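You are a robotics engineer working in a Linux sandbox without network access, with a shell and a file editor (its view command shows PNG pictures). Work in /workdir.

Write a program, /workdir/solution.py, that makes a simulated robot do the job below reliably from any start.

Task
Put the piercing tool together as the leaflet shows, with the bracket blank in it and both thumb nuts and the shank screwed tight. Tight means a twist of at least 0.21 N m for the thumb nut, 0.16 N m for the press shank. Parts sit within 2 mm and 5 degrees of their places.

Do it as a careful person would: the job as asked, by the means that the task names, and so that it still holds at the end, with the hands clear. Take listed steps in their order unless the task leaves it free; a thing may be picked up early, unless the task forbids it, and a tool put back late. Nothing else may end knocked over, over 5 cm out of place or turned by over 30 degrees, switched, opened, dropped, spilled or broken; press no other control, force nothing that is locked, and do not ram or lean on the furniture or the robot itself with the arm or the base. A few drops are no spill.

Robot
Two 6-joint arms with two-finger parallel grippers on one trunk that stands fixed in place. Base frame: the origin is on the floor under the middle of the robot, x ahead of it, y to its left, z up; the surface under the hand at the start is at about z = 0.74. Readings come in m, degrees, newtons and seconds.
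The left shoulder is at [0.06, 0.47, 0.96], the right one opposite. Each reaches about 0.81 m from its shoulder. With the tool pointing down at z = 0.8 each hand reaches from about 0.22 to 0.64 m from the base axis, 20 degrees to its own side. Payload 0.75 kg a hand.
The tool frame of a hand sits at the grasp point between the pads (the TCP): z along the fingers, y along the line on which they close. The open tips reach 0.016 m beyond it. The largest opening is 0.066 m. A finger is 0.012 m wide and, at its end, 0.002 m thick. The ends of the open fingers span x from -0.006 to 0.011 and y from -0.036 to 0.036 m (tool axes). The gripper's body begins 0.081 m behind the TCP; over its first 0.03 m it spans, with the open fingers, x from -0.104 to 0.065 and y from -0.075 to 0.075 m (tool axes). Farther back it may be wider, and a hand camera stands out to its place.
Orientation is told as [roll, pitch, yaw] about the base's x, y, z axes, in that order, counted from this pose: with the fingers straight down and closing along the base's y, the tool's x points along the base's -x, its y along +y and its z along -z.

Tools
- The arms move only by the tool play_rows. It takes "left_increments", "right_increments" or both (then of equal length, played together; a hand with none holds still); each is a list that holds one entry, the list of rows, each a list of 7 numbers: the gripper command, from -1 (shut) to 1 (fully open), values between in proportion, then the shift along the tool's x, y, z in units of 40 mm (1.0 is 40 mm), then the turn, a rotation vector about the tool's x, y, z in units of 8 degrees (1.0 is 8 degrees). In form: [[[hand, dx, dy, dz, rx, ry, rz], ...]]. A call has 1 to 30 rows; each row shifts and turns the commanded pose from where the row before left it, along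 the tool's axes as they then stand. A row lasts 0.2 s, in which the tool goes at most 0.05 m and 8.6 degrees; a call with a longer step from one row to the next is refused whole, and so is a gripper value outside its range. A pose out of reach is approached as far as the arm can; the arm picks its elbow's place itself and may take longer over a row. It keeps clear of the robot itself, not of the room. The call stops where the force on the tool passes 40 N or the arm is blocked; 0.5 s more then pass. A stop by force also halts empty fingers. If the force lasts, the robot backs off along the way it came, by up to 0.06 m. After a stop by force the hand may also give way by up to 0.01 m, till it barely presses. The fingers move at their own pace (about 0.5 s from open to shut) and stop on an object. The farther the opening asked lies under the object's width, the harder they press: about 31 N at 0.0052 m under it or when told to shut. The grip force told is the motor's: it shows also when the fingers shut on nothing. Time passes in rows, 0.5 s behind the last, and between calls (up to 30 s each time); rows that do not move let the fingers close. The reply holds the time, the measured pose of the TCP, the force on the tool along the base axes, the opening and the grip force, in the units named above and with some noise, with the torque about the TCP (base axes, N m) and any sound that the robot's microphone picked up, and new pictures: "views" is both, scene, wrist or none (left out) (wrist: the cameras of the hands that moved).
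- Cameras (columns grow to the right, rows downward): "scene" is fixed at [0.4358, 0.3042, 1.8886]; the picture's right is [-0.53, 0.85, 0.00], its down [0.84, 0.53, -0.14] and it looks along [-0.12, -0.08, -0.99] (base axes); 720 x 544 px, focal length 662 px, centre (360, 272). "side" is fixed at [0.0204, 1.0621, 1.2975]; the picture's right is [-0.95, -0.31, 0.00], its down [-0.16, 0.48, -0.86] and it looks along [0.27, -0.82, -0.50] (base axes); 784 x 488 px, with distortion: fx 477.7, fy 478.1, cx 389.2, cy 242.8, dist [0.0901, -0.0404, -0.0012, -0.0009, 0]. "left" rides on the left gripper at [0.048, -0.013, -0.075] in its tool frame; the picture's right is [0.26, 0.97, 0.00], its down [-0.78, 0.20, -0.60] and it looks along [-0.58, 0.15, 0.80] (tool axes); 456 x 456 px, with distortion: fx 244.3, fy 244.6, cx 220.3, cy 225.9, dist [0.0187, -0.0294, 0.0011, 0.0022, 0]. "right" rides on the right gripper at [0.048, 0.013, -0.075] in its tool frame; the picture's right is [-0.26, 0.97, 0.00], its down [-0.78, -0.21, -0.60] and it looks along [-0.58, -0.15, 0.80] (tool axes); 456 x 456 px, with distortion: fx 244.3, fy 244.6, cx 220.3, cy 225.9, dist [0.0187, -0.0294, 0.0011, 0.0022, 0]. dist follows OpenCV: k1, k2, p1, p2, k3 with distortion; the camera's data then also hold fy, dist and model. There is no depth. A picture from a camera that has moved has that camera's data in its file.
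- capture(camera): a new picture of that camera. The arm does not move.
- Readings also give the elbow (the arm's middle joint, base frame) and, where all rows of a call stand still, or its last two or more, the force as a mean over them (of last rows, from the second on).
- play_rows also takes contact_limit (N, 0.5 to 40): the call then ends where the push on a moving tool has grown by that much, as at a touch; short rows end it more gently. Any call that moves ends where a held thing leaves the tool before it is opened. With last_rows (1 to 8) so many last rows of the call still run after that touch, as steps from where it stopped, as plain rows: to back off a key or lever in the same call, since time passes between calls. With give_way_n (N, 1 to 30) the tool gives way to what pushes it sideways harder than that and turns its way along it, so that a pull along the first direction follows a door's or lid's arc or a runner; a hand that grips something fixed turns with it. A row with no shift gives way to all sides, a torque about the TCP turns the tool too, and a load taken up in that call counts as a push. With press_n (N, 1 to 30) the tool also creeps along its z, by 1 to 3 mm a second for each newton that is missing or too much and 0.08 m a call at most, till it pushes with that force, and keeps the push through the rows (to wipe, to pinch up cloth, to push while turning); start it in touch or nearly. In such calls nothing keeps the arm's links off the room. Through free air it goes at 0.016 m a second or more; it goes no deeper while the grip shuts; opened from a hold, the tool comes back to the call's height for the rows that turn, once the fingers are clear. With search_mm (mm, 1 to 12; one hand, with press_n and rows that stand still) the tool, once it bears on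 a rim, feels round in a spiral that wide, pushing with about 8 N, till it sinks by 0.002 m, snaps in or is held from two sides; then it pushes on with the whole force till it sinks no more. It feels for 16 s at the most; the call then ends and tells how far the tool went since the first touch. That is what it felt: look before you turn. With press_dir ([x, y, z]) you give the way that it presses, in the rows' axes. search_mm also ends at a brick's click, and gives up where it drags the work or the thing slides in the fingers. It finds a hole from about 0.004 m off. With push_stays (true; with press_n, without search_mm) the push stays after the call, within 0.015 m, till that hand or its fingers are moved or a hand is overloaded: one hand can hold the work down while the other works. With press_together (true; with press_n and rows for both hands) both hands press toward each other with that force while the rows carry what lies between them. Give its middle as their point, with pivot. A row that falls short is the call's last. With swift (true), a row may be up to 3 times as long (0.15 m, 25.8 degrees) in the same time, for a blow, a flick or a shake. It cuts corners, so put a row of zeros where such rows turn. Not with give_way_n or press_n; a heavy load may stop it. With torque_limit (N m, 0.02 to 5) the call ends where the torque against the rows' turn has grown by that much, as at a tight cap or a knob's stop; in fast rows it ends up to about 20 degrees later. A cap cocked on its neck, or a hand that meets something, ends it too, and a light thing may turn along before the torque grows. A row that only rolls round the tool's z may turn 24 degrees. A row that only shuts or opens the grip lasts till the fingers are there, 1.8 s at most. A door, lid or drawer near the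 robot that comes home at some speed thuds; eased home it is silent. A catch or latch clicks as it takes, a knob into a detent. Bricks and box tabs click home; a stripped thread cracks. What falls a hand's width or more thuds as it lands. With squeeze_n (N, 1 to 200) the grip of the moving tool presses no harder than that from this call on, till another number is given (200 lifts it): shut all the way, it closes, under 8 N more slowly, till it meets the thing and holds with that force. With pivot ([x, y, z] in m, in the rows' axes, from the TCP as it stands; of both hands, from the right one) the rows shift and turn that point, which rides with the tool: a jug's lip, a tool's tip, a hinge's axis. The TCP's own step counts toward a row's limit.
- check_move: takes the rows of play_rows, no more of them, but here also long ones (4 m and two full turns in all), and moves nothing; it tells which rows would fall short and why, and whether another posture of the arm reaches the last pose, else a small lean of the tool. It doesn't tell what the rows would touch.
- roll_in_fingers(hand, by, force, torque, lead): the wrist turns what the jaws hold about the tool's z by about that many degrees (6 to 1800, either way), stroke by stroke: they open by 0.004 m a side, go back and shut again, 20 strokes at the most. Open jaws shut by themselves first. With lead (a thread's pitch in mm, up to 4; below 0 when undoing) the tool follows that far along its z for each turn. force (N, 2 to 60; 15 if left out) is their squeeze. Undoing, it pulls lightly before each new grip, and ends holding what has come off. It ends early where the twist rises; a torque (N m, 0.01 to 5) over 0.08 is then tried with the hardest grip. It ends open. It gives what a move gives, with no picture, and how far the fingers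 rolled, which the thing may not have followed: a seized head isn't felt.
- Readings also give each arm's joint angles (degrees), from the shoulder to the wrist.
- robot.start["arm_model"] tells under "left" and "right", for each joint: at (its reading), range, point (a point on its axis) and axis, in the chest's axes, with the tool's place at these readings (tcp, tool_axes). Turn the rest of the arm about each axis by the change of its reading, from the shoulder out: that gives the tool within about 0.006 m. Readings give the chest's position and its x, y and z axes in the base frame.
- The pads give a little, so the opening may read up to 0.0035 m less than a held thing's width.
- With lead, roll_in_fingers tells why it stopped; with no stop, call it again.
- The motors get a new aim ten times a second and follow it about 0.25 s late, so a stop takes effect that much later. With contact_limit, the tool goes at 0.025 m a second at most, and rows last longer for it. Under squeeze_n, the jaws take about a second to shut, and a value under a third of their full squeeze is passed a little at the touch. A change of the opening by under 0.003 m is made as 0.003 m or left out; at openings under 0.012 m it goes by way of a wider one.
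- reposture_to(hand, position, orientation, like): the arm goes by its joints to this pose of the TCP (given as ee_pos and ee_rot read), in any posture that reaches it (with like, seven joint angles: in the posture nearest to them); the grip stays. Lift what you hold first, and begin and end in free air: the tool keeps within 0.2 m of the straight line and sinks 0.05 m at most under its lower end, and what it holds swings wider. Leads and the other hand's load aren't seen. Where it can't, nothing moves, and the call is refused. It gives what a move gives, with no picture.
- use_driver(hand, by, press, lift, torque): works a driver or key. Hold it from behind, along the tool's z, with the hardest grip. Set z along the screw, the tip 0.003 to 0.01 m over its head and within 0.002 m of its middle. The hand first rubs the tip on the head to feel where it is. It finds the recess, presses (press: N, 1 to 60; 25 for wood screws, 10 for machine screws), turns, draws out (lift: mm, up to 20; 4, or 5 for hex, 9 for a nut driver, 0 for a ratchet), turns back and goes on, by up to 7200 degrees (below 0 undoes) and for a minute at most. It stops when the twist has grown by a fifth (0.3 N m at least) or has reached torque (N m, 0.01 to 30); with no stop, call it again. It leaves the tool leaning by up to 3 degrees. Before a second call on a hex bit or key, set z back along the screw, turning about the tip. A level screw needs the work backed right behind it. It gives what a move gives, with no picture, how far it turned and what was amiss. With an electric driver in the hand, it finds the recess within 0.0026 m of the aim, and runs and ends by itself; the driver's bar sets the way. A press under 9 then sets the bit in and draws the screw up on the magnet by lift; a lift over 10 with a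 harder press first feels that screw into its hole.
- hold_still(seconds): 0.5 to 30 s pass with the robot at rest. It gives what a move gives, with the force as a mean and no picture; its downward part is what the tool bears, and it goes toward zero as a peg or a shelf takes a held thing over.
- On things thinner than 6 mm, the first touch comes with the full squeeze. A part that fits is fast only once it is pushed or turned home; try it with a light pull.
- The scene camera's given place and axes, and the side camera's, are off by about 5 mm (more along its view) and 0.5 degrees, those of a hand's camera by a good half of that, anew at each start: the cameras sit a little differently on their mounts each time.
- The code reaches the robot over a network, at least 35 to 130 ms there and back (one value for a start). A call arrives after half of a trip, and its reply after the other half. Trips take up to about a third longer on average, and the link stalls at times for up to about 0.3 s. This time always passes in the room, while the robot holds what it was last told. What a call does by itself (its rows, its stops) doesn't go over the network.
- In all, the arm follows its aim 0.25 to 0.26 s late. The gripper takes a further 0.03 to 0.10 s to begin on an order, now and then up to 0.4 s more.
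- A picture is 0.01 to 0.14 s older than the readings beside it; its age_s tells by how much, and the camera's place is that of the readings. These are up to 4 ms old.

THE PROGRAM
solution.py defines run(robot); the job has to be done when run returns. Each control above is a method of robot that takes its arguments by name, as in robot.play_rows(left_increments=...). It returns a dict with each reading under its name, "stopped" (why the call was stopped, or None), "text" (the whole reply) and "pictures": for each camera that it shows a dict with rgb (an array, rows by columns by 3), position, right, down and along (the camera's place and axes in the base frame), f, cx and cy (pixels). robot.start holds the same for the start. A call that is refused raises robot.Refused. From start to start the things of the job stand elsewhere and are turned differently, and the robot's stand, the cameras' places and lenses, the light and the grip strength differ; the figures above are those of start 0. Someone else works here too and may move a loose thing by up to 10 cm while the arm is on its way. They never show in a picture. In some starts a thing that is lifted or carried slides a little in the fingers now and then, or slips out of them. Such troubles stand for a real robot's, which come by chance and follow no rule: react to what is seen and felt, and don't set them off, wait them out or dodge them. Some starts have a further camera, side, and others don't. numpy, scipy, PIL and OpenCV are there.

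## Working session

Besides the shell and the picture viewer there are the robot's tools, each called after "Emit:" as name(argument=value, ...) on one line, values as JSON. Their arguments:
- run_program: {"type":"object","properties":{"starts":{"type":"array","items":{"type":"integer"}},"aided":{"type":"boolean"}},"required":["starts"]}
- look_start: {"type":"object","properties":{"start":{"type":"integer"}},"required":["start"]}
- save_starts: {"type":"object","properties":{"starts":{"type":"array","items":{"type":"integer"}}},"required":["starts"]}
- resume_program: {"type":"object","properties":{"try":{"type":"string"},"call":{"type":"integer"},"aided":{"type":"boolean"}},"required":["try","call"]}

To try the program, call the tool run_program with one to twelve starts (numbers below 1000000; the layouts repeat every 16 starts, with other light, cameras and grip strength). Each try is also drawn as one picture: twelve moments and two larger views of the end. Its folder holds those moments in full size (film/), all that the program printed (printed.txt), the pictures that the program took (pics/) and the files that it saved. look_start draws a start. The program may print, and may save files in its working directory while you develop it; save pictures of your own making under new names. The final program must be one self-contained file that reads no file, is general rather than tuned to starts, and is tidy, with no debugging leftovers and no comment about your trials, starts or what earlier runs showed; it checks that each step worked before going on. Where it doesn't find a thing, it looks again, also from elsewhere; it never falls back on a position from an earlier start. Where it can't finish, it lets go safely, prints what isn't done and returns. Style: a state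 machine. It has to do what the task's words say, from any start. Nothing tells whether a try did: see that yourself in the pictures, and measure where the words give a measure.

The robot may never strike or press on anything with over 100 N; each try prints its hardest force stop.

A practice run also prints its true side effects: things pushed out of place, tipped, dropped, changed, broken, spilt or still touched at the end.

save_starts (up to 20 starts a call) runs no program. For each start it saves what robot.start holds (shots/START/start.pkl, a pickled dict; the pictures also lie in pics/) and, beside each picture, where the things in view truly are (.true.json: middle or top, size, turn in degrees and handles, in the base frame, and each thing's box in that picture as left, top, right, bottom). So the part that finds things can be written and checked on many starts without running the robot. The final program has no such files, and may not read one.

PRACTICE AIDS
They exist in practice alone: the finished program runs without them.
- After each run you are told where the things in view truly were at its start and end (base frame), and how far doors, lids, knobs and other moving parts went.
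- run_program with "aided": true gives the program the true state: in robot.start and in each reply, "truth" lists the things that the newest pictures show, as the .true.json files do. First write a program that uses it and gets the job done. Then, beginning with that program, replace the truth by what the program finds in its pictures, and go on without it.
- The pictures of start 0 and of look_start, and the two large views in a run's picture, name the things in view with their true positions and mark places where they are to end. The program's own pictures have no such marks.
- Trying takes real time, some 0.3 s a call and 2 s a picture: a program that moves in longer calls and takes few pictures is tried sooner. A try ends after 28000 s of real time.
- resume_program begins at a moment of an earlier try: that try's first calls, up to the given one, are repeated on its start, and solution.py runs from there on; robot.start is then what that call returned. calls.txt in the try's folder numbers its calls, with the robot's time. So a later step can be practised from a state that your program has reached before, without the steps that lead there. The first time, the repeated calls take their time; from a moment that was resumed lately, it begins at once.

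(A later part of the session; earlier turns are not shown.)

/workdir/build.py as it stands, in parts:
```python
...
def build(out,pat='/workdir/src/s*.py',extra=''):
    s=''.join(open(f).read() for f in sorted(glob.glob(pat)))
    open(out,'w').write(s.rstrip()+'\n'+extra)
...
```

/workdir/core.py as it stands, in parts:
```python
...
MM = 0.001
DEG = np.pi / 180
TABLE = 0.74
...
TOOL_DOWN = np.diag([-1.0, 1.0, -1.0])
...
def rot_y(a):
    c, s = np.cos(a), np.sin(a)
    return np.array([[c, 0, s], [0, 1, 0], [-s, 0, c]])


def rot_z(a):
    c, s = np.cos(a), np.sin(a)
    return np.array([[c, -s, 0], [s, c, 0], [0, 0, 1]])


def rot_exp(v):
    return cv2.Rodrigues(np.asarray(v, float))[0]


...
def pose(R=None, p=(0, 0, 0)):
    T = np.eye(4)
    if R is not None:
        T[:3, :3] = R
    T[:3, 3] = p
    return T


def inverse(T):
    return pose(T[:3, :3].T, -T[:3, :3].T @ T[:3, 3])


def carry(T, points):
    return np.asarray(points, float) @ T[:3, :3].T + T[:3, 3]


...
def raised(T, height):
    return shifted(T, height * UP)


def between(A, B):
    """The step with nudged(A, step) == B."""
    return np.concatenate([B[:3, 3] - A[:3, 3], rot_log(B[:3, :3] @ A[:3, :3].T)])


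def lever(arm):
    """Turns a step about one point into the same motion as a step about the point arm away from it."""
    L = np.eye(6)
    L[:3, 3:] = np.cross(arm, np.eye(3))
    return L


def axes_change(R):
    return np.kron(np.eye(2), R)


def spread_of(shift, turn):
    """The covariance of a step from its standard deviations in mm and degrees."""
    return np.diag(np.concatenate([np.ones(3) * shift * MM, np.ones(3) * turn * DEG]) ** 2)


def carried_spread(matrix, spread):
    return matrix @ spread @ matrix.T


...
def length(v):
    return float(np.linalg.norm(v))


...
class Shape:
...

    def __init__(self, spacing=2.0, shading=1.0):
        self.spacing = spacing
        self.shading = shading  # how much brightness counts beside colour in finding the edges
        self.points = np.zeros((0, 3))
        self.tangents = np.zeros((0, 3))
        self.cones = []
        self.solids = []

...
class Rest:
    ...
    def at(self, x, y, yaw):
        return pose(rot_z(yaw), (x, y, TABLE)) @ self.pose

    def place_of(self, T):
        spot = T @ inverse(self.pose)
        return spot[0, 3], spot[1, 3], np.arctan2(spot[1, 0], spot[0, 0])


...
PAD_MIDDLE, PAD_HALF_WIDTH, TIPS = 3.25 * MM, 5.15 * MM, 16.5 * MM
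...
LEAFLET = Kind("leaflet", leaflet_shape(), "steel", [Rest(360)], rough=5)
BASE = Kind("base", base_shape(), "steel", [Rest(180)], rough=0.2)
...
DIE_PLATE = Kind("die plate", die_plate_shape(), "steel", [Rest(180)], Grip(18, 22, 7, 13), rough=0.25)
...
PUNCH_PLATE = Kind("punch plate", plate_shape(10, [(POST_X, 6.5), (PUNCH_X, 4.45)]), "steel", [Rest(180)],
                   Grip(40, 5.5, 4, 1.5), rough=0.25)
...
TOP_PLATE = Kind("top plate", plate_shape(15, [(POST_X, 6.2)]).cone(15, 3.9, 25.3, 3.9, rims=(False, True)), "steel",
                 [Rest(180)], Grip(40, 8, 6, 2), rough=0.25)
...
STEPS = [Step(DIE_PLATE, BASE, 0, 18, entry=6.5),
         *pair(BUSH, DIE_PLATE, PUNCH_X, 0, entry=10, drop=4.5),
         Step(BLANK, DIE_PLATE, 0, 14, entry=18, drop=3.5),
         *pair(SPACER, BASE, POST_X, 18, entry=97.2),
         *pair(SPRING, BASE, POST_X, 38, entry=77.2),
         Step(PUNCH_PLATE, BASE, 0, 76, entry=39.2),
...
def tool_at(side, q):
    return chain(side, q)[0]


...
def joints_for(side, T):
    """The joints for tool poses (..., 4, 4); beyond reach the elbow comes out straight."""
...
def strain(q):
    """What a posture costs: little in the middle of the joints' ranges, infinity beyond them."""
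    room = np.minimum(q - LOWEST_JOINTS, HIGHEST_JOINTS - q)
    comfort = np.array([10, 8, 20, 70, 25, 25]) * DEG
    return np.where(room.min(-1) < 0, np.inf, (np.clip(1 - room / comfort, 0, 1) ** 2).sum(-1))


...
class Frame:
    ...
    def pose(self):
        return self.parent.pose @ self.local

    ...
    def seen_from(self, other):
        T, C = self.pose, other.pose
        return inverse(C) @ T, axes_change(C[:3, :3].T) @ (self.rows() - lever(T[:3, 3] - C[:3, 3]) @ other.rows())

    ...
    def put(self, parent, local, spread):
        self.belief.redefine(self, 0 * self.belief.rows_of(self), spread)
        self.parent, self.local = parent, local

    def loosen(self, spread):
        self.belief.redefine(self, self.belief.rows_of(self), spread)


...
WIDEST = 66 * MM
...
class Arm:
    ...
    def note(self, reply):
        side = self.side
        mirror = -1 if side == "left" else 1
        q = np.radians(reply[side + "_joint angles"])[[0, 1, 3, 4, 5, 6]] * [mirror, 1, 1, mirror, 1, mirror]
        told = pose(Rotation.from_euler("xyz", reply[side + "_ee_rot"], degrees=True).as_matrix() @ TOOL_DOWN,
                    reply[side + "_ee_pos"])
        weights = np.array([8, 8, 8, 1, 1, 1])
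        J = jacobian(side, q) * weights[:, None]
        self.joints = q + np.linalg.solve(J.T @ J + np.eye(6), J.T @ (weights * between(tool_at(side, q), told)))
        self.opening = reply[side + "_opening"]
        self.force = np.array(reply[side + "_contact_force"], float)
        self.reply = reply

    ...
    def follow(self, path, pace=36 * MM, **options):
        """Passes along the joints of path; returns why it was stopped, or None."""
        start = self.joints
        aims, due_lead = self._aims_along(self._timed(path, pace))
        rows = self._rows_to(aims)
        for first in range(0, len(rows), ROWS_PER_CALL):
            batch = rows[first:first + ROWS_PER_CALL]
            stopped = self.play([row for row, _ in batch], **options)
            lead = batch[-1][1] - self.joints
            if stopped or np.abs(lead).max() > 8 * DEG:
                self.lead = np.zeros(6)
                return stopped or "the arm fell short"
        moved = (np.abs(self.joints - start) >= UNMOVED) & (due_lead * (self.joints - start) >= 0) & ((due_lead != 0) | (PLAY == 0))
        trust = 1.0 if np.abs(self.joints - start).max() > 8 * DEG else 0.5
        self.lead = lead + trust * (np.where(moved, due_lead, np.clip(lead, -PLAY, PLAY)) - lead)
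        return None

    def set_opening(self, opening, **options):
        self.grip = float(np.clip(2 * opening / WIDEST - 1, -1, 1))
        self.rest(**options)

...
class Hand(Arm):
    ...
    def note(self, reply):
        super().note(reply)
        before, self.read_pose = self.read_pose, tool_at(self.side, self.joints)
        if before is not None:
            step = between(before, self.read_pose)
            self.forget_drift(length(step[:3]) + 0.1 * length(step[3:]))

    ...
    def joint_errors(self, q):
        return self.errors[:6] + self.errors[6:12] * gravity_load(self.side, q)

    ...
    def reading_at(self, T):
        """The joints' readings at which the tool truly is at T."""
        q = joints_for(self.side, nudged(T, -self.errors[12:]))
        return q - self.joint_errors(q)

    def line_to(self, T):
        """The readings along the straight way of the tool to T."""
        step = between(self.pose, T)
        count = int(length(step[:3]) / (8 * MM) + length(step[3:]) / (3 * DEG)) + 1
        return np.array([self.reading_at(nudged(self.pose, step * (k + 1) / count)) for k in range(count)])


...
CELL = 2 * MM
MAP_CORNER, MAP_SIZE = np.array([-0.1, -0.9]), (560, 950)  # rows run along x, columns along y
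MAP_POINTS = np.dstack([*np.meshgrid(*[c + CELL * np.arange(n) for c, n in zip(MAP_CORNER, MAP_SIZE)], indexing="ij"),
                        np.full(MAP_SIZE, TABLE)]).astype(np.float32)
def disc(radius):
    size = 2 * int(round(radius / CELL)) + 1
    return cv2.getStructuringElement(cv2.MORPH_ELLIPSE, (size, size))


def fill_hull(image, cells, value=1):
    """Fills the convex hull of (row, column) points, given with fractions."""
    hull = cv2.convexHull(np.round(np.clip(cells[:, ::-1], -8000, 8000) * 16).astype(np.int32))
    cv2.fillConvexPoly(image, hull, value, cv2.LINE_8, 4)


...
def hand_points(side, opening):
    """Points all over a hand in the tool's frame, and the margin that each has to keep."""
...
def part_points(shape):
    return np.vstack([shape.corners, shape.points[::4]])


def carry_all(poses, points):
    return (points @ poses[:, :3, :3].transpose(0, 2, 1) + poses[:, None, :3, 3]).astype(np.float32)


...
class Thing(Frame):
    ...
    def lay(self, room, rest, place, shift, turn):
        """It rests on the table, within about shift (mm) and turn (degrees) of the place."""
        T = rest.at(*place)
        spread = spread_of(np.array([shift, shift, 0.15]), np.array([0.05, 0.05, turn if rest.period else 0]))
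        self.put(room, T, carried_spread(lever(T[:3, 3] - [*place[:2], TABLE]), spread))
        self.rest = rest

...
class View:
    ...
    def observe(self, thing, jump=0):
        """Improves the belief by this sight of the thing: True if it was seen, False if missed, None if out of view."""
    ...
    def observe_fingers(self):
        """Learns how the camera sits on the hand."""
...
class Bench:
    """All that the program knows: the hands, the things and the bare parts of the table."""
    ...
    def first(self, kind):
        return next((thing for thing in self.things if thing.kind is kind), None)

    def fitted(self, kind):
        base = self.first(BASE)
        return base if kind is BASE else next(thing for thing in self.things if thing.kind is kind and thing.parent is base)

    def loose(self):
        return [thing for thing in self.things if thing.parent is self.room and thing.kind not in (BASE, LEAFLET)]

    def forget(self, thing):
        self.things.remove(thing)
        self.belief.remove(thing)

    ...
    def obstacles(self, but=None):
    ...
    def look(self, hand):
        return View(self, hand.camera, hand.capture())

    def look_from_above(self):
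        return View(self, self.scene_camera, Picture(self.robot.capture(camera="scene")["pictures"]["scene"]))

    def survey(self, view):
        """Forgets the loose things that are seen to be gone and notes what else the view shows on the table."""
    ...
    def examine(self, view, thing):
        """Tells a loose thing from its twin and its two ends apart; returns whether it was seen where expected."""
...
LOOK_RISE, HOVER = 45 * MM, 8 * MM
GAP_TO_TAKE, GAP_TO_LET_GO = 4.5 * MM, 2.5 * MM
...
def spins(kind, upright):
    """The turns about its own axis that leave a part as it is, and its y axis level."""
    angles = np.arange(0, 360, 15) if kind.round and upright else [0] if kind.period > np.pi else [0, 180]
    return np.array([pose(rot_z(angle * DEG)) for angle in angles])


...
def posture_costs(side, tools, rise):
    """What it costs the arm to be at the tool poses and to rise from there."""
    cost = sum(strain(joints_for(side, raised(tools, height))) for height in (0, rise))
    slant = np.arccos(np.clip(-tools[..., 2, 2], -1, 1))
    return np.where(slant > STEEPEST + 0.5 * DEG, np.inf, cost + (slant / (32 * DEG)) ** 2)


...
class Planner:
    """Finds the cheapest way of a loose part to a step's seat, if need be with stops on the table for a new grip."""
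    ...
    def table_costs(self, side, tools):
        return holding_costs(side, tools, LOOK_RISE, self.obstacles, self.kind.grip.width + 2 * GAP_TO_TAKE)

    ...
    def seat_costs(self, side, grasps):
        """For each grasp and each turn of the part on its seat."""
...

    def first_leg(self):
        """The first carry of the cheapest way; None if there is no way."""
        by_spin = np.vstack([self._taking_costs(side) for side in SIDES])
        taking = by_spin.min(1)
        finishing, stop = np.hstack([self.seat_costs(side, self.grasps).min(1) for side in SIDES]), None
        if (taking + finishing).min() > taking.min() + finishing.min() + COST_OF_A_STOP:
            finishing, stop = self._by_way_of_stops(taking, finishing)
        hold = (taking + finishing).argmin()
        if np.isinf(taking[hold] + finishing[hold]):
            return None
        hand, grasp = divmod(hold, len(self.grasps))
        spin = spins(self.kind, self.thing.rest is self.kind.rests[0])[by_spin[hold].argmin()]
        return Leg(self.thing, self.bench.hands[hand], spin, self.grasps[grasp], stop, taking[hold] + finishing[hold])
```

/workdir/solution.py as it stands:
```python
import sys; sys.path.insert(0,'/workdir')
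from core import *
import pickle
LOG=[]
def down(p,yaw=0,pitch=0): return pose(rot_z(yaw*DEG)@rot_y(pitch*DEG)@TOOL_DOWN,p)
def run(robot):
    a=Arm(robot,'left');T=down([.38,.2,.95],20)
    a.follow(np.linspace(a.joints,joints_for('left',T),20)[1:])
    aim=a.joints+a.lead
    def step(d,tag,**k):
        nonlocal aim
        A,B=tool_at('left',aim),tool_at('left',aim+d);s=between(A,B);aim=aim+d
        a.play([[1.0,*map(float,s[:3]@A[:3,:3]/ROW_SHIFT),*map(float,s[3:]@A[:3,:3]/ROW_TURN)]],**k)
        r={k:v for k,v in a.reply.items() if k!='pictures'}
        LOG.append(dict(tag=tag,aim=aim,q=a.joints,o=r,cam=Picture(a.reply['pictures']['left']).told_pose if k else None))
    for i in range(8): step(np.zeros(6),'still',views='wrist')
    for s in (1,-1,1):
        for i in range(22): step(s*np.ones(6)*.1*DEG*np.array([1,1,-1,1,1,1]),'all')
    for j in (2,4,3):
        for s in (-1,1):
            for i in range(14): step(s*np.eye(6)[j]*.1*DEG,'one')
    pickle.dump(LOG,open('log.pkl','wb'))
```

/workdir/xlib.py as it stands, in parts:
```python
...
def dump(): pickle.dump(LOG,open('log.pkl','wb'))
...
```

```bash
cd /workdir; cat > src/s70_moves.py <<'E'
# ------------------------------------------------------------------ moving a hand

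class Trouble(Exception):
    """Something did not go as it should."""


class Route:
    """Finds a way for a hand and what it holds through free air: straight up, across and straight down."""
    ROOMY = 22 * MM

    def __init__(self, bench, hand):
        self.hand, self.obstacles = hand, bench.obstacles()
        self.points = hand_points(hand.side, hand.opening)[0]
        if hand.held:
            self.points = np.vstack([self.points, carry(hand.held.local, part_points(hand.held.kind.shape))])

    def gaps(self, tools):
        points = carry_all(tools, self.points)
        return np.minimum(self.obstacles.gaps(points), points[..., 2] - TABLE).min(1)

    def _column(self, T, extra):
        """The joints from T straight up till there is room, and extra beyond that, as far as the arm reaches."""
        tools = np.array([raised(T, height) for height in np.arange(0, 0.3, 0.01)])
        joints = joints_for(self.hand.side, tools)
        within_reach = np.append(np.isfinite(strain(joints[1:])), False).argmin()
        roomy = np.append(self.gaps(tools) >= self.ROOMY, True).argmax()
        return joints[:min(within_reach, roomy + int(extra / 0.01)) + 1]

    def _across(self, first, last, pull):
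        """From first to last by way of postures that are drawn in towards the shoulder by that share."""
        drawn_in = [q + pull * np.array([0, -5 * DEG - q[1], 100 * DEG - q[2], -q[3], 80 * DEG - q[4], 0]) for q in (first, last)]
        corners = [first, *drawn_in, last]
        return np.vstack([first] + [np.linspace(a, b, int(np.abs(b - a).max() / (2 * DEG)) + 2)[1:] for a, b in zip(corners, corners[1:])])

    def to(self, T):
        """The readings along the best way to the tool pose T."""
        hand, best = self.hand, (np.inf, None)
        for extra in (0, 0.04, 0.1):
            up, down = self._column(hand.pose, extra), self._column(T, extra)[::-1]
            up[0] = hand.true_joints
            for pull in (0, 0.2, 0.5, 1):
                across = self._across(up[-1], down[0], pull)
                tools = np.array([tool_at(hand.side, q) for q in across])
                gaps, way = self.gaps(tools), np.linalg.norm(np.diff(tools[:, :3, 3], axis=0), axis=1)
                cost = 0.01 * (len(up) + len(down)) + (way + 0.002) @ (1 + 60 * np.clip(1 - gaps[1:] / self.ROOMY, 0, 1) ** 2)
                if cost < best[0] and gaps.min() >= min(8 * MM, 0.7 * gaps[0], 0.7 * gaps[-1]):
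                    best = cost, np.vstack([up, across, down])
        if best[1] is None:
            raise Trouble("no free way for the " + hand.side + " hand")
        return np.array([q - hand.joint_errors(q) for q in best[1][1:-1]] + [hand.reading_at(T)])


def travel(bench, hand, T):
    stopped = hand.follow(Route(bench, hand).to(T))
    if stopped:
        raise Trouble(stopped)


def glide(hand, T, pace=15 * MM):
    stopped = hand.follow(hand.line_to(T), pace)
    if stopped:
        raise Trouble(stopped)


def miss(hand, T, point=(0, 0, TIPS)):
    """How far a point of the tool's frame is from where it would be with the tool at T."""
    return carry(T, point) - carry(hand.pose, point)


def settle(hand, T, tolerance, point=(0, 0, TIPS), tries=4):
    """Goes to T again until the point lies within the tolerance sideways, and roughly at its height."""
    for _ in range(tries):
        off = miss(hand, T, point)
        if length(off[:2]) < tolerance and abs(off[2]) < max(tolerance, 1.2 * MM):
            return True
        glide(hand, T)
    return False


def lower(hand, T, pace, push):
    """Goes down to T until something holds the hand up with about that push; returns the way that is left."""
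    for _ in range(8):
        left = -miss(hand, T)[2]
        stopped = hand.follow(hand.line_to(T), pace, contact_limit=push)
        now_left = -miss(hand, T)[2]
        if not stopped or now_left < 1 * MM or left - now_left < 1.5 * MM:
            break
    return now_left


def park(bench, hand):
    end = 1 if hand.side == "left" else -1
    T = pose(rot_z(end * 90 * DEG) @ TOOL_DOWN, (0.06, end * 0.72, 1.04))
    if length(miss(hand, T)) > 40 * MM:
        travel(bench, hand, T)


def viewpoint(bench, hand, point, distance, shunned=()):
    """A tool pose from which the camera sees the point clear of the fingers, unlike the shunned poses; or None."""
    mount = hand.camera.local
    sight = mount[:3, :3] @ [0, -0.37, 0.93]
    tools, costs = [], []
    for yaw in np.arange(0, 360, 15) * DEG:
        for pitch in np.array([-45, -30, -15, 0, 15, 30]) * DEG:
            R = rot_z(yaw) @ rot_y(pitch) @ TOOL_DOWN
            for stretch in (1, 1.25, 1.5):
                tools.append(pose(R, point - R @ (mount[:3, 3] + stretch * distance * sight)))
                costs.append(3 * (stretch - 1) + 4 * (1 + (R @ sight)[2]))
    tools = np.array(tools)
    costs = costs + posture_costs(hand.side, tools, 10 * MM)
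    for other in shunned:
        costs += 4 * np.exp(2 * (np.einsum("nij,ij->n", tools[:, :3, :3], other[:3, :3]) - 3))
    possible = np.nonzero(np.isfinite(costs))[0]
    if len(possible):
        possible = possible[Route(bench, hand).gaps(tools[possible]) > 20 * MM]
    return tools[possible[costs[possible].argmin()]] if len(possible) else None


E
cat > src/s80_job.py <<'E'
# ------------------------------------------------------------------ the job

SLIP = spread_of(np.array([2.5, 0.1, 3]), np.array([0.5, 7, 0.5]))


class Job:
    """The state machine: each state is a method that returns the next state, or None at the end."""

    def __init__(self, robot):
        self.bench = Bench(robot)
        self.steps = list(STEPS)
        self.leg = None
        self.tries = 0

    # ---- looking around

    def clear_view(self):
        for hand in self.bench.hands:
            park(self.bench, hand)
        return self.bench.look_from_above()

    def look_at(self, hand, point, distance, shunned=()):
        """Takes the hand's camera to a view of the point, the other hand out of the way; None if it cannot get there."""
        T = viewpoint(self.bench, hand, point, distance, shunned)
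        if T is None:
            return None
        self.make_room_for(hand)
        travel(self.bench, hand, T)
        return self.bench.look(hand)

    def make_room_for(self, hand):
        for other in self.bench.hands:
            if other is not hand:
                park(self.bench, other)

    def sweep(self, least_area):
        """Looks with the hands' cameras at the parts of the table that have not been seen."""
        bench, tried = self.bench, np.zeros(MAP_SIZE, bool)
        for _ in range(8):
            on_top = cv2.dilate(bench.top.astype(np.uint8), disc(30 * MM)) > 0
            unseen = bench.unseen & on_top & ~tried
            for kind in (BASE, LEAFLET):
                if bench.first(kind):
                    unseen &= ~footprint(bench.first(kind), 45 * MM)
            unseen = cv2.morphologyEx(unseen.astype(np.uint8), cv2.MORPH_OPEN, disc(10 * MM))
            area = cv2.GaussianBlur(unseen.astype(np.float32), (0, 0), 30) * (2 * np.pi * (30 * CELL) ** 2)
            if area.max() < least_area:
                break
            point = MAP_POINTS[np.unravel_index(area.argmax(), MAP_SIZE)].astype(float)
            tried |= np.linalg.norm(MAP_POINTS - point, axis=2) < 60 * MM
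            view = self.look_at(bench.hands[0 if point[1] > 0 else 1], point, 0.3)
            if view:
                if bench.first(BASE):
                    view.observe(bench.first(BASE))
                bench.survey(view)

    def take_stock(self):
        bench = self.bench
        view = self.clear_view()
        bench.survey(view)
        base = bench.first(BASE)
        if base is None or not view.observe(base):
            raise Trouble("the base is not in sight")
        for hand in reversed(bench.hands):
            poses = []
            for distance in (0.3, 0.26, 0.22):
                view = self.look_at(hand, base.middle, distance, poses)
                if view:
                    poses.append(hand.pose)
                    view.observe_fingers()
                    view.observe(base)
                    view.observe(bench.first(LEAFLET))
        view = self.clear_view()
        view.observe(base)
        for thing in bench.loose():
            bench.forget(thing)
        bench.survey(view)
        self.sweep(0.002)
        return self.choose

    # ---- getting a part

    def choose(self):
        if not self.steps:
            return self.finish
        bench, step = self.bench, self.steps[0]
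        self.tries += 1
        if self.tries > 12:
            raise Trouble("too many tries")
        bench.survey(self.clear_view())
        legs = [Planner(bench, thing, step).first_leg() for thing in bench.loose() if thing.kind is step.kind]
        self.leg = min(filter(None, legs), key=lambda leg: leg.cost, default=None)
        if self.leg is None:
            raise Trouble("no way to get the " + step.name)
        return self.pick

    def pick(self):
        bench, leg = self.bench, self.leg
        hand, thing, grip = leg.hand, leg.thing, leg.thing.kind.grip

        def tool():
            return thing.pose @ leg.spin @ leg.grasp

        expected, kind = tool(), thing.kind
        hand.set_opening(WIDEST)
        travel(bench, hand, raised(expected, LOOK_RISE))
        view = bench.look(hand)
        view.observe(bench.first(BASE))
        if not bench.examine(view, thing):
            bench.forget(thing)
            bench.survey(view)
            return self.choose
        for other in bench.loose():
            if other is not thing and length(other.middle - thing.middle) < other.kind.shape.radius + 90 * MM:
                view.observe(other)
        if (thing.kind is not kind or length(between(expected, tool())[3:]) > 30 * DEG
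                or np.isinf(Planner(bench, thing, self.steps[0]).table_costs(hand.side, tool()[None])[0])):
            return self.choose
        hand.set_opening(grip.width + 2 * GAP_TO_TAKE)
        glide(hand, raised(tool(), 20 * MM))
        settle(hand, raised(tool(), 20 * MM), 2 * MM)
        left = lower(hand, tool(), 4 * MM, 7)
        if left < 3 * MM and bench.look(hand).observe(thing):
            settle(hand, tool(), 1.2 * MM)
            hand.set_opening(0)
            if -4.5 * MM < hand.opening - grip.width < 2 * MM:
                self.take_into_hand()
                return self.lift
        thing.failures.append(tool())
        hand.set_opening(grip.width + 2 * GAP_TO_TAKE)
        glide(hand, raised(hand.pose, LOOK_RISE))
        return self.choose

    def take_into_hand(self):
        """The fingers have shut: they have centred the part and laid it square to themselves."""
        hand, thing = self.leg.hand, self.leg.thing
        grip = thing.kind.grip
        local = thing.seen_from(hand)[0] @ self.leg.spin
        middle, across = carry(local, grip.middle), local[:3, 1] * np.sign(local[1, 1])
        R = rot_exp(np.cross(across, [0, 1, 0])) @ local[:3, :3]
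        local = pose(R, middle * [1, 0, 1] - R @ grip.middle)
        thing.put(hand, local, carried_spread(lever(local[:3, 3] - grip.pad), spread_of(np.array([0.6, 0.3, 0.6]), np.array([1, 2, 1]))))
        hand.held = thing

    def watch_held(self, view):
        """Sees how the part now sits in the fingers."""
        thing = view.hand.held
        pivot = lever(thing.local[:3, 3] - thing.kind.grip.pad)
        thing.loosen(carried_spread(pivot, spread_of(0.05, 0.15)))
        if not any(view.observe(thing, carried_spread(pivot, scale * SLIP)) for scale in (1, 6)):
            raise Trouble("the " + thing.kind.name + " is not seen in the fingers")

    def lift(self):
        hand = self.leg.hand
        glide(hand, raised(hand.pose, 30 * MM), 6 * MM)
        self.watch_held(self.bench.look(hand))
        return self.set_down if self.leg.stop else self.bring

    def let_go(self, hand, rise):
        hand.set_opening(hand.held.kind.grip.width + 2 * GAP_TO_LET_GO)
        hand.held = None
        glide(hand, raised(hand.pose, rise), 8 * MM)

    def set_down(self):
        bench, hand, thing = self.bench, self.leg.hand, self.leg.thing
        rest, place = self.leg.stop
        poses = rest.at(*place) @ spins(thing.kind, rest is thing.kind.rests[0])
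        costs = Planner(bench, thing, self.steps[0]).table_costs(hand.side, raised(poses @ inverse(thing.local), 1 * MM))
        goal = poses[costs.argmin()]
        travel(bench, hand, raised(goal, 15 * MM) @ inverse(thing.local))
        view = bench.look(hand)
        view.observe(bench.first(BASE))
        self.watch_held(view)
        glide(hand, raised(goal, 6 * MM) @ inverse(thing.local))
        lower(hand, raised(goal, -2 * MM) @ inverse(thing.local), 1.5 * MM, 5)
        thing.lay(bench.room, rest, rest.place_of(thing.pose), 1.5, 2)
        thing.failures = []
        self.let_go(hand, 35 * MM)
        return self.choose

    # ---- fitting it

    def tool_over_seat(self, height):
        step, thing = self.steps[0], self.leg.thing
        return raised(self.bench.fitted(step.host).pose @ step.seat @ self.spin, height) @ inverse(thing.local)

    def watch_tool(self, view):
        """Sees where the base and the parts on it are from here."""
        base = self.bench.first(BASE)
        for thing in self.bench.things:
            if thing is base or thing.parent is base and thing.kind in (DIE_PLATE, PUNCH_PLATE, TOP_PLATE):
                view.observe(thing)

    def bring(self):
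        bench, hand, thing, step = self.bench, self.leg.hand, self.leg.thing, self.steps[0]
        costs = Planner(bench, thing, step).seat_costs(hand.side, inverse(thing.local)[None])[0]
        self.spin = spins(thing.kind, True)[costs.argmin()]
        travel(bench, hand, self.tool_over_seat(step.entry + HOVER))
        return self.insert

    def insert(self):
        bench, hand, thing, step = self.bench, self.leg.hand, self.leg.thing, self.steps[0]
        for attempt in range(5):
            for _ in range(3):
                view = bench.look(hand)
                self.watch_tool(view)
                self.watch_held(view)
                goal = self.tool_over_seat(step.entry + 3 * MM)
                near = length(miss(hand, goal, thing.local[:3, 3])) < 2.5 * MM
                settle(hand, goal, 0.7 * MM, thing.local[:3, 3])
                if near:
                    break
            depth = min(4 * MM, step.entry - step.drop)
            left = lower(hand, self.tool_over_seat(step.entry - depth), 1 * MM, 6)
            if step.torque:
                return self.screw
            if left < 2 * MM:
                left = lower(hand, self.tool_over_seat(step.drop + 3 * MM), 4 * MM, 9) if step.entry - step.drop > 9 * MM else 0
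                if left < 2 * MM and lower(hand, self.tool_over_seat(step.drop - 1.5 * MM), 1.2 * MM, 7) < 3.5 * MM:
                    return self.release
            glide(hand, self.tool_over_seat(step.entry + 5 * MM), 6 * MM)
        raise Trouble("the " + step.name + " does not go in")

    def screw(self):
        raise Trouble("screw")

    def release(self):
        bench, hand, thing, step = self.bench, self.leg.hand, self.leg.thing, self.steps[0]
        base, host = bench.first(BASE), bench.fitted(step.host)
        thing.put(base, inverse(base.pose) @ host.pose @ step.seat, spread_of(np.array([0.6, 0.6, 0.3]), np.array([0.2, 0.2, 0.5])))
        self.let_go(hand, step.entry + HOVER)
        return self.check

    def check(self):
        bench, hand, thing, step = self.bench, self.leg.hand, self.leg.thing, self.steps[0]
        view = self.look_at(hand, thing.middle, 0.13 + 0.6 * thing.kind.shape.radius)
        self.watch_tool(view)
        if not view.observe(thing, spread_of(np.array([1.5, 1.5, 3]), 3)):
            raise Trouble("the " + step.name + " is not seen on its seat")
        self.steps.pop(0)
        self.tries = 0
        return self.choose

    def finish(self):
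        self.clear_view()


def footprint(thing, margin):
    mask = np.zeros(MAP_SIZE, np.uint8)
    fill_hull(mask, (carry(thing.pose, thing.kind.shape.corners)[:, :2] - MAP_CORNER) / CELL)
    return cv2.dilate(mask, disc(margin)) > 0


def run(robot):
    job = Job(robot)
    state = job.take_stock
    while state:
        state = state()
E
python - <<'E'
p='/workdir/src/s45_arm.py';s=open(p).read()
s=s.replace('''        trust = 1.0 if np.abs(self.joints - start).max() > 8 * DEG else 0.5
''','''        trust = 0.0 if options else 1.0 if np.abs(self.joints - start).max() > 8 * DEG else 0.5
''')
open(p,'w').write(s)
E
cat > dev.py <<'E'
"""development wrapper: logs, overlays, checkpoints"""
import sys,os,pickle,time,traceback,io,glob
sys.path.insert(0,'/workdir')
import core
from core import *
np.set_printoptions(precision=1,suppress=True,linewidth=200)
U=np.array([1e3]*3+[1/DEG]*3)
class G: calls=0; t=0; log=None; views=[]; n=0; job=None; truth=None; rec=[]
def log(*a):
    s=' '.join(str(x) for x in a)
    if G.log: G.log.write(f'[{G.calls} {G.t:.0f}s] {s}\n');G.log.flush()
    else: print(s)
class Proxy:
    def __init__(s,r): s._r=r;s.start=r.start;s.Refused=r.Refused
    def __getattr__(s,n):
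        f=getattr(s._r,n)
        def g(**k):
            G.calls+=1;o=f(**k);G.t=o.get('t',G.t)
            ex=[l for l in o['text'].split('\n') if not l.startswith(('t:','left_','right_','chest','left joints','right joints')) and l.strip()]
            if (ex or o.get('stopped')) and n!='capture': log('   reply',n,o.get('stopped'),ex)
            if o.get('truth'): G.truth=o['truth']
            return o
        return g
CONST={}
def consts():
    for k in core.KINDS:
        CONST['k'+k.name]=k
        for i,r in enumerate(k.rests): CONST[f'r{k.name}{i}']=r
    for i,s in enumerate(core.STEPS): CONST[f's{i}']=s
consts();IDS={id(v):k for k,v in CONST.items()}
class Pk(pickle.Pickler):
    def persistent_id(s,o):
        if isinstance(o,Proxy) or getattr(o,'is_robot',0) is True: return 'robot'
        if isinstance(o,dict) and 'text' in o and 'stopped' in o: return 'reply'
        if isinstance(o,np.ndarray) and o.shape==MAP_SIZE and o.dtype==bool: return ('m',np.packbits(o).tobytes())
        return IDS.get(id(o))
def save(o,f):
    import zlib;b=io.BytesIO();Pk(b).dump(o);open(f,'wb').write(zlib.compress(b.getvalue(),1))
def load(f,robot=None):
    import zlib
    class Un(pickle.Unpickler):
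        def persistent_load(s,p):
            if isinstance(p,tuple): return np.unpackbits(np.frombuffer(p[1],np.uint8))[:MAP_SIZE[0]*MAP_SIZE[1]].reshape(MAP_SIZE)>0
            return robot if p=='robot' else getattr(robot,'start',None) if p=='reply' else CONST[p]
    return Un(io.BytesIO(zlib.decompress(open(f,'rb').read()))).load()
def wrap(owner,name):
    def deco(g):
        f=getattr(owner,name);setattr(owner,name,lambda *a,**k:g(f,*a,**k))
    return deco
@wrap(View,'__init__')
def _(f,v,*a):
    f(v,*a);v.id=G.calls;v.marks=[];flush();G.views=[v]
    if G.log and G.job: save((G.job,v.hand.side if v.hand else 'scene'),f'w/v{v.id}.pk')
def overlay(v):
    a=cv2.resize(v.picture.rgb[:,:,::-1].astype(np.uint8),None,fx=2,fy=2,interpolation=cv2.INTER_CUBIC)
    a=cv2.LUT(a,(255*(np.arange(256)/255)**.75).astype(np.uint8))
    for o in v.marks:
        for p,fd in zip(o.pixels,o.found):
            x,y=np.round(2*p+.5).astype(int)
            if 0<=x<a.shape[1]-1 and 0<=y<a.shape[0]-1: a[y:y+2,x:x+2]=(0,255,0) if fd>.4 else (0,0,255)
    cv2.putText(a,str(v.id),(8,30),0,1,(0,255,255),2);return a
def flush():
    for v in G.views:
        if G.log: cv2.imwrite(f'w/o{v.id}.jpg',overlay(v),[cv2.IMWRITE_JPEG_QUALITY,92])
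    G.views=[]
@wrap(View,'fit')
def _(f,v,thing,*a,**k):
    o=f(v,thing,*a,**k);v.last=o;return o
@wrap(View,'observe')
def _(f,v,thing,*a,**k):
    E=thing.seen_from(v.camera)[0];r=f(v,thing,*a,**k);o=v.last
    if o:
        v.marks.append(o);R=(v.hand.pose[:3,:3].T if isinstance(thing.parent,Hand) else np.eye(3))@v.camera.pose[:3,:3]
        log(f'   see{v.id} {thing.kind.name} {r} {o.share:.2f} n{o.spans.sum():.0f} d{length(o.deviation):.1f}'+' JUMP'*bool(o.jumped),axes_change(R)@between(E,o.pose)*U)
    return r
def tname(t):
    x,y,a=t.place;return f"{t.kind.name.replace('piercing ','').replace('brass ','').replace('thumb ','').replace('wooden ','').replace('bracket ','').replace('press ','')}{'/'*t.kind.rests.index(t.rest)}({x*1e3:.0f},{y*1e3:.0f}"+(f",{a/DEG:.0f})" if t.rest.period else ")")
@wrap(Bench,'survey')
def _(f,b,v,*a,**k):
    old=list(b.things);t0=time.process_time();r=f(b,v,*a,**k)
    log(f'   survey{v.id} {time.process_time()-t0:.1f}s +',' '.join(tname(t) for t in b.things if t not in old),'-',' '.join(tname(t) for t in old if t not in b.things));return r
@wrap(Planner,'first_leg')
def _(f,p,*a,**k):
    t0=time.process_time();l=f(p,*a,**k)
    log(f'   plan {tname(p.thing)} {time.process_time()-t0:.1f}s',l and f"{l.hand.side} lean {np.arctan2(-l.grasp[0,2],-l.grasp[2,2])/DEG:.0f} cost {l.cost:.1f} stop {l.stop and (p.kind.rests.index(l.stop[0]),np.array(l.stop[1])*[1e3,1e3,1/DEG])}");return l
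@wrap(Arm,'follow')
def _(f,h,path,*a,**k):
    q0,l0=h.joints,h.lead;r=f(h,path,*a,**k);T=tool_at(h.side,path[-1]);d=length(T[:3,3]-tool_at(h.side,q0)[:3,3])
    G.rec.append(dict(call=G.calls,side=h.side,q0=q0,l0=l0,goal=path[-1],q=h.joints,lead=h.lead,k=k,a=a,r=r,f=h.force))
    log(f'   move {h.side[0]} {d*1e3:.1f} off',between(T,h.read_pose)*U,'F',h.force,k or '',r or '');return r
@wrap(Arm,'set_opening')
def _(f,h,o,**k):
    r=f(h,o,**k);log(f'   grip {h.side[0]} {o*1e3:.1f} -> {h.opening*1e3:.1f}',h.reply[h.side+'_grasp_force'],k or '');return r
def go(robot,resume=None,until=None,first=None,hook=None):
    os.makedirs('w',exist_ok=True);G.log=open('log.txt','w');R=Proxy(robot)
    if resume:
        job,name,G.calls=load(resume,R);name=first or name
        for h in job.bench.hands:
            if h.side+'_joint angles' in robot.start: h.note(robot.start)
    else: job,name=Job(R),'take_stock'
    G.job=job;state=getattr(job,name)
    if hook: hook(job)
    try:
        while state:
            name=state.__name__;save((job,name,G.calls),f'w/c{G.calls}_{name}.pk')
            log('STATE',name,job.steps[0].name if job.steps else '',f'cpu {time.process_time():.0f}')
            if until and until(job,name): break
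            state=job.advance(state) if hasattr(job,'advance') else state()
    except Exception as e:
        log('EXC',traceback.format_exc());print('EXC',repr(e)[:200],traceback.format_exc().split('\n')[-4].strip()[:90])
    finally:
        flush();pickle.dump(G.rec,open('rec.pkl','wb'))
        print('end',name,job.steps[0].name if job.steps else 'ALL',f'calls {G.calls} t {G.t:.0f} cpu {time.process_time():.0f}')
E
cat > mk.py <<'E'
import sys,build
build.build('/workdir/core.py')
open('/workdir/solution.py','w').write("import os\nos.environ['OPENBLAS_NUM_THREADS']='1'\nimport sys; sys.path.insert(0,'/workdir')\nfrom dev import *\n"+(sys.argv[2]+'\n' if len(sys.argv)>2 else '')+"def run(robot):\n    go(robot,"+(sys.argv[1] if len(sys.argv)>1 else '')+")\n")
E
python mk.py "until=lambda j,n:len(j.steps)<14" && python -c "import dev"
```

```text
(no output)
```

Emit:
run_program(starts=[0])

```text
start 0: the program ran to its end; ended at 241 s after 118 calls; force stops 0; side effects: ds button2 is still touched; picture: runs/008_start0/film.png
truly, at the start (base frame, m): die plate middle [0.278, 0.358, 0.759], turned -97.0 degrees; bracket blank middle [0.284, 0.63, 0.75], turned 57.0 degrees; punch plate middle [0.507, 0.517, 0.745], turned 135.0 degrees; top plate middle [0.487, -0.025, 0.753], turned 98.0 degrees; die bush middle [0.469, 0.119, 0.747], turned 13.0 degrees; brass spacer middle [0.205, 0.263, 0.75], turned -64.0 degrees; die spring middle [0.226, 0.194, 0.759], turned -12.0 degrees; piercing punch middle [0.392, -0.214, 0.745], turned -134.0 degrees; die bush middle [0.378, 0.321, 0.747], turned 148.0 degrees; brass spacer middle [0.458, 0.281, 0.75], turned 44.0 degrees; die spring middle [0.215, 0.401, 0.759], turned -71.0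 degrees; piercing punch middle [0.327, -0.165, 0.745], turned 175.0 degrees; thumb nut middle [0.301, -0.044, 0.747], turned 138.0 degrees; thumb nut middle [0.294, -0.249, 0.747], turned -115.0 degrees; press shank middle [0.284, 0.074, 0.753], turned 13.0 degrees; leaflet middle [0.613, 0.202, 0.883], turned -89.0 degrees
truly, at the end (base frame, m): die plate middle [0.385, 0.156, 0.777], turned 90.0 degrees; bracket blank middle [0.284, 0.63, 0.75], turned 57.0 degrees; punch plate middle [0.507, 0.517, 0.745], turned 135.0 degrees; top plate middle [0.487, -0.025, 0.753], turned 98.0 degrees; die bush middle [0.469, 0.119, 0.747], turned 13.0 degrees; brass spacer middle [0.205, 0.263, 0.75], turned -64.0 degrees; die spring middle [0.226, 0.194, 0.759], turned -12.0 degrees; piercing punch middle [0.392, -0.214, 0.745], turned -134.0 degrees; die bush middle [0.385, 0.116, 0.779], turned 28.0 degrees; brass spacer middle [0.458, 0.281, 0.75], turned 44.0 degrees; die spring middle [0.215, 0.401, 0.759], turned -71.0 degrees; piercing punch middle [0.327, -0.165, 0.745], turned 175.0 degrees; thumb nut middle [0.301, -0.044, 0.747], turned 138.0 degrees; thumb nut middle [0.294, -0.249, 0.747], turned -115.0 degrees; press shank middle [0.284, 0.074, 0.753], turned 13.0 degrees; leaflet middle [0.613, 0.202, 0.883], turned -89.0 degrees
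EXC Trouble('the die bush on the right does not go in') File "/workdir/core.py", line 1907, in insert
end insert die bush on the right calls 118 t 241 cpu 17
```

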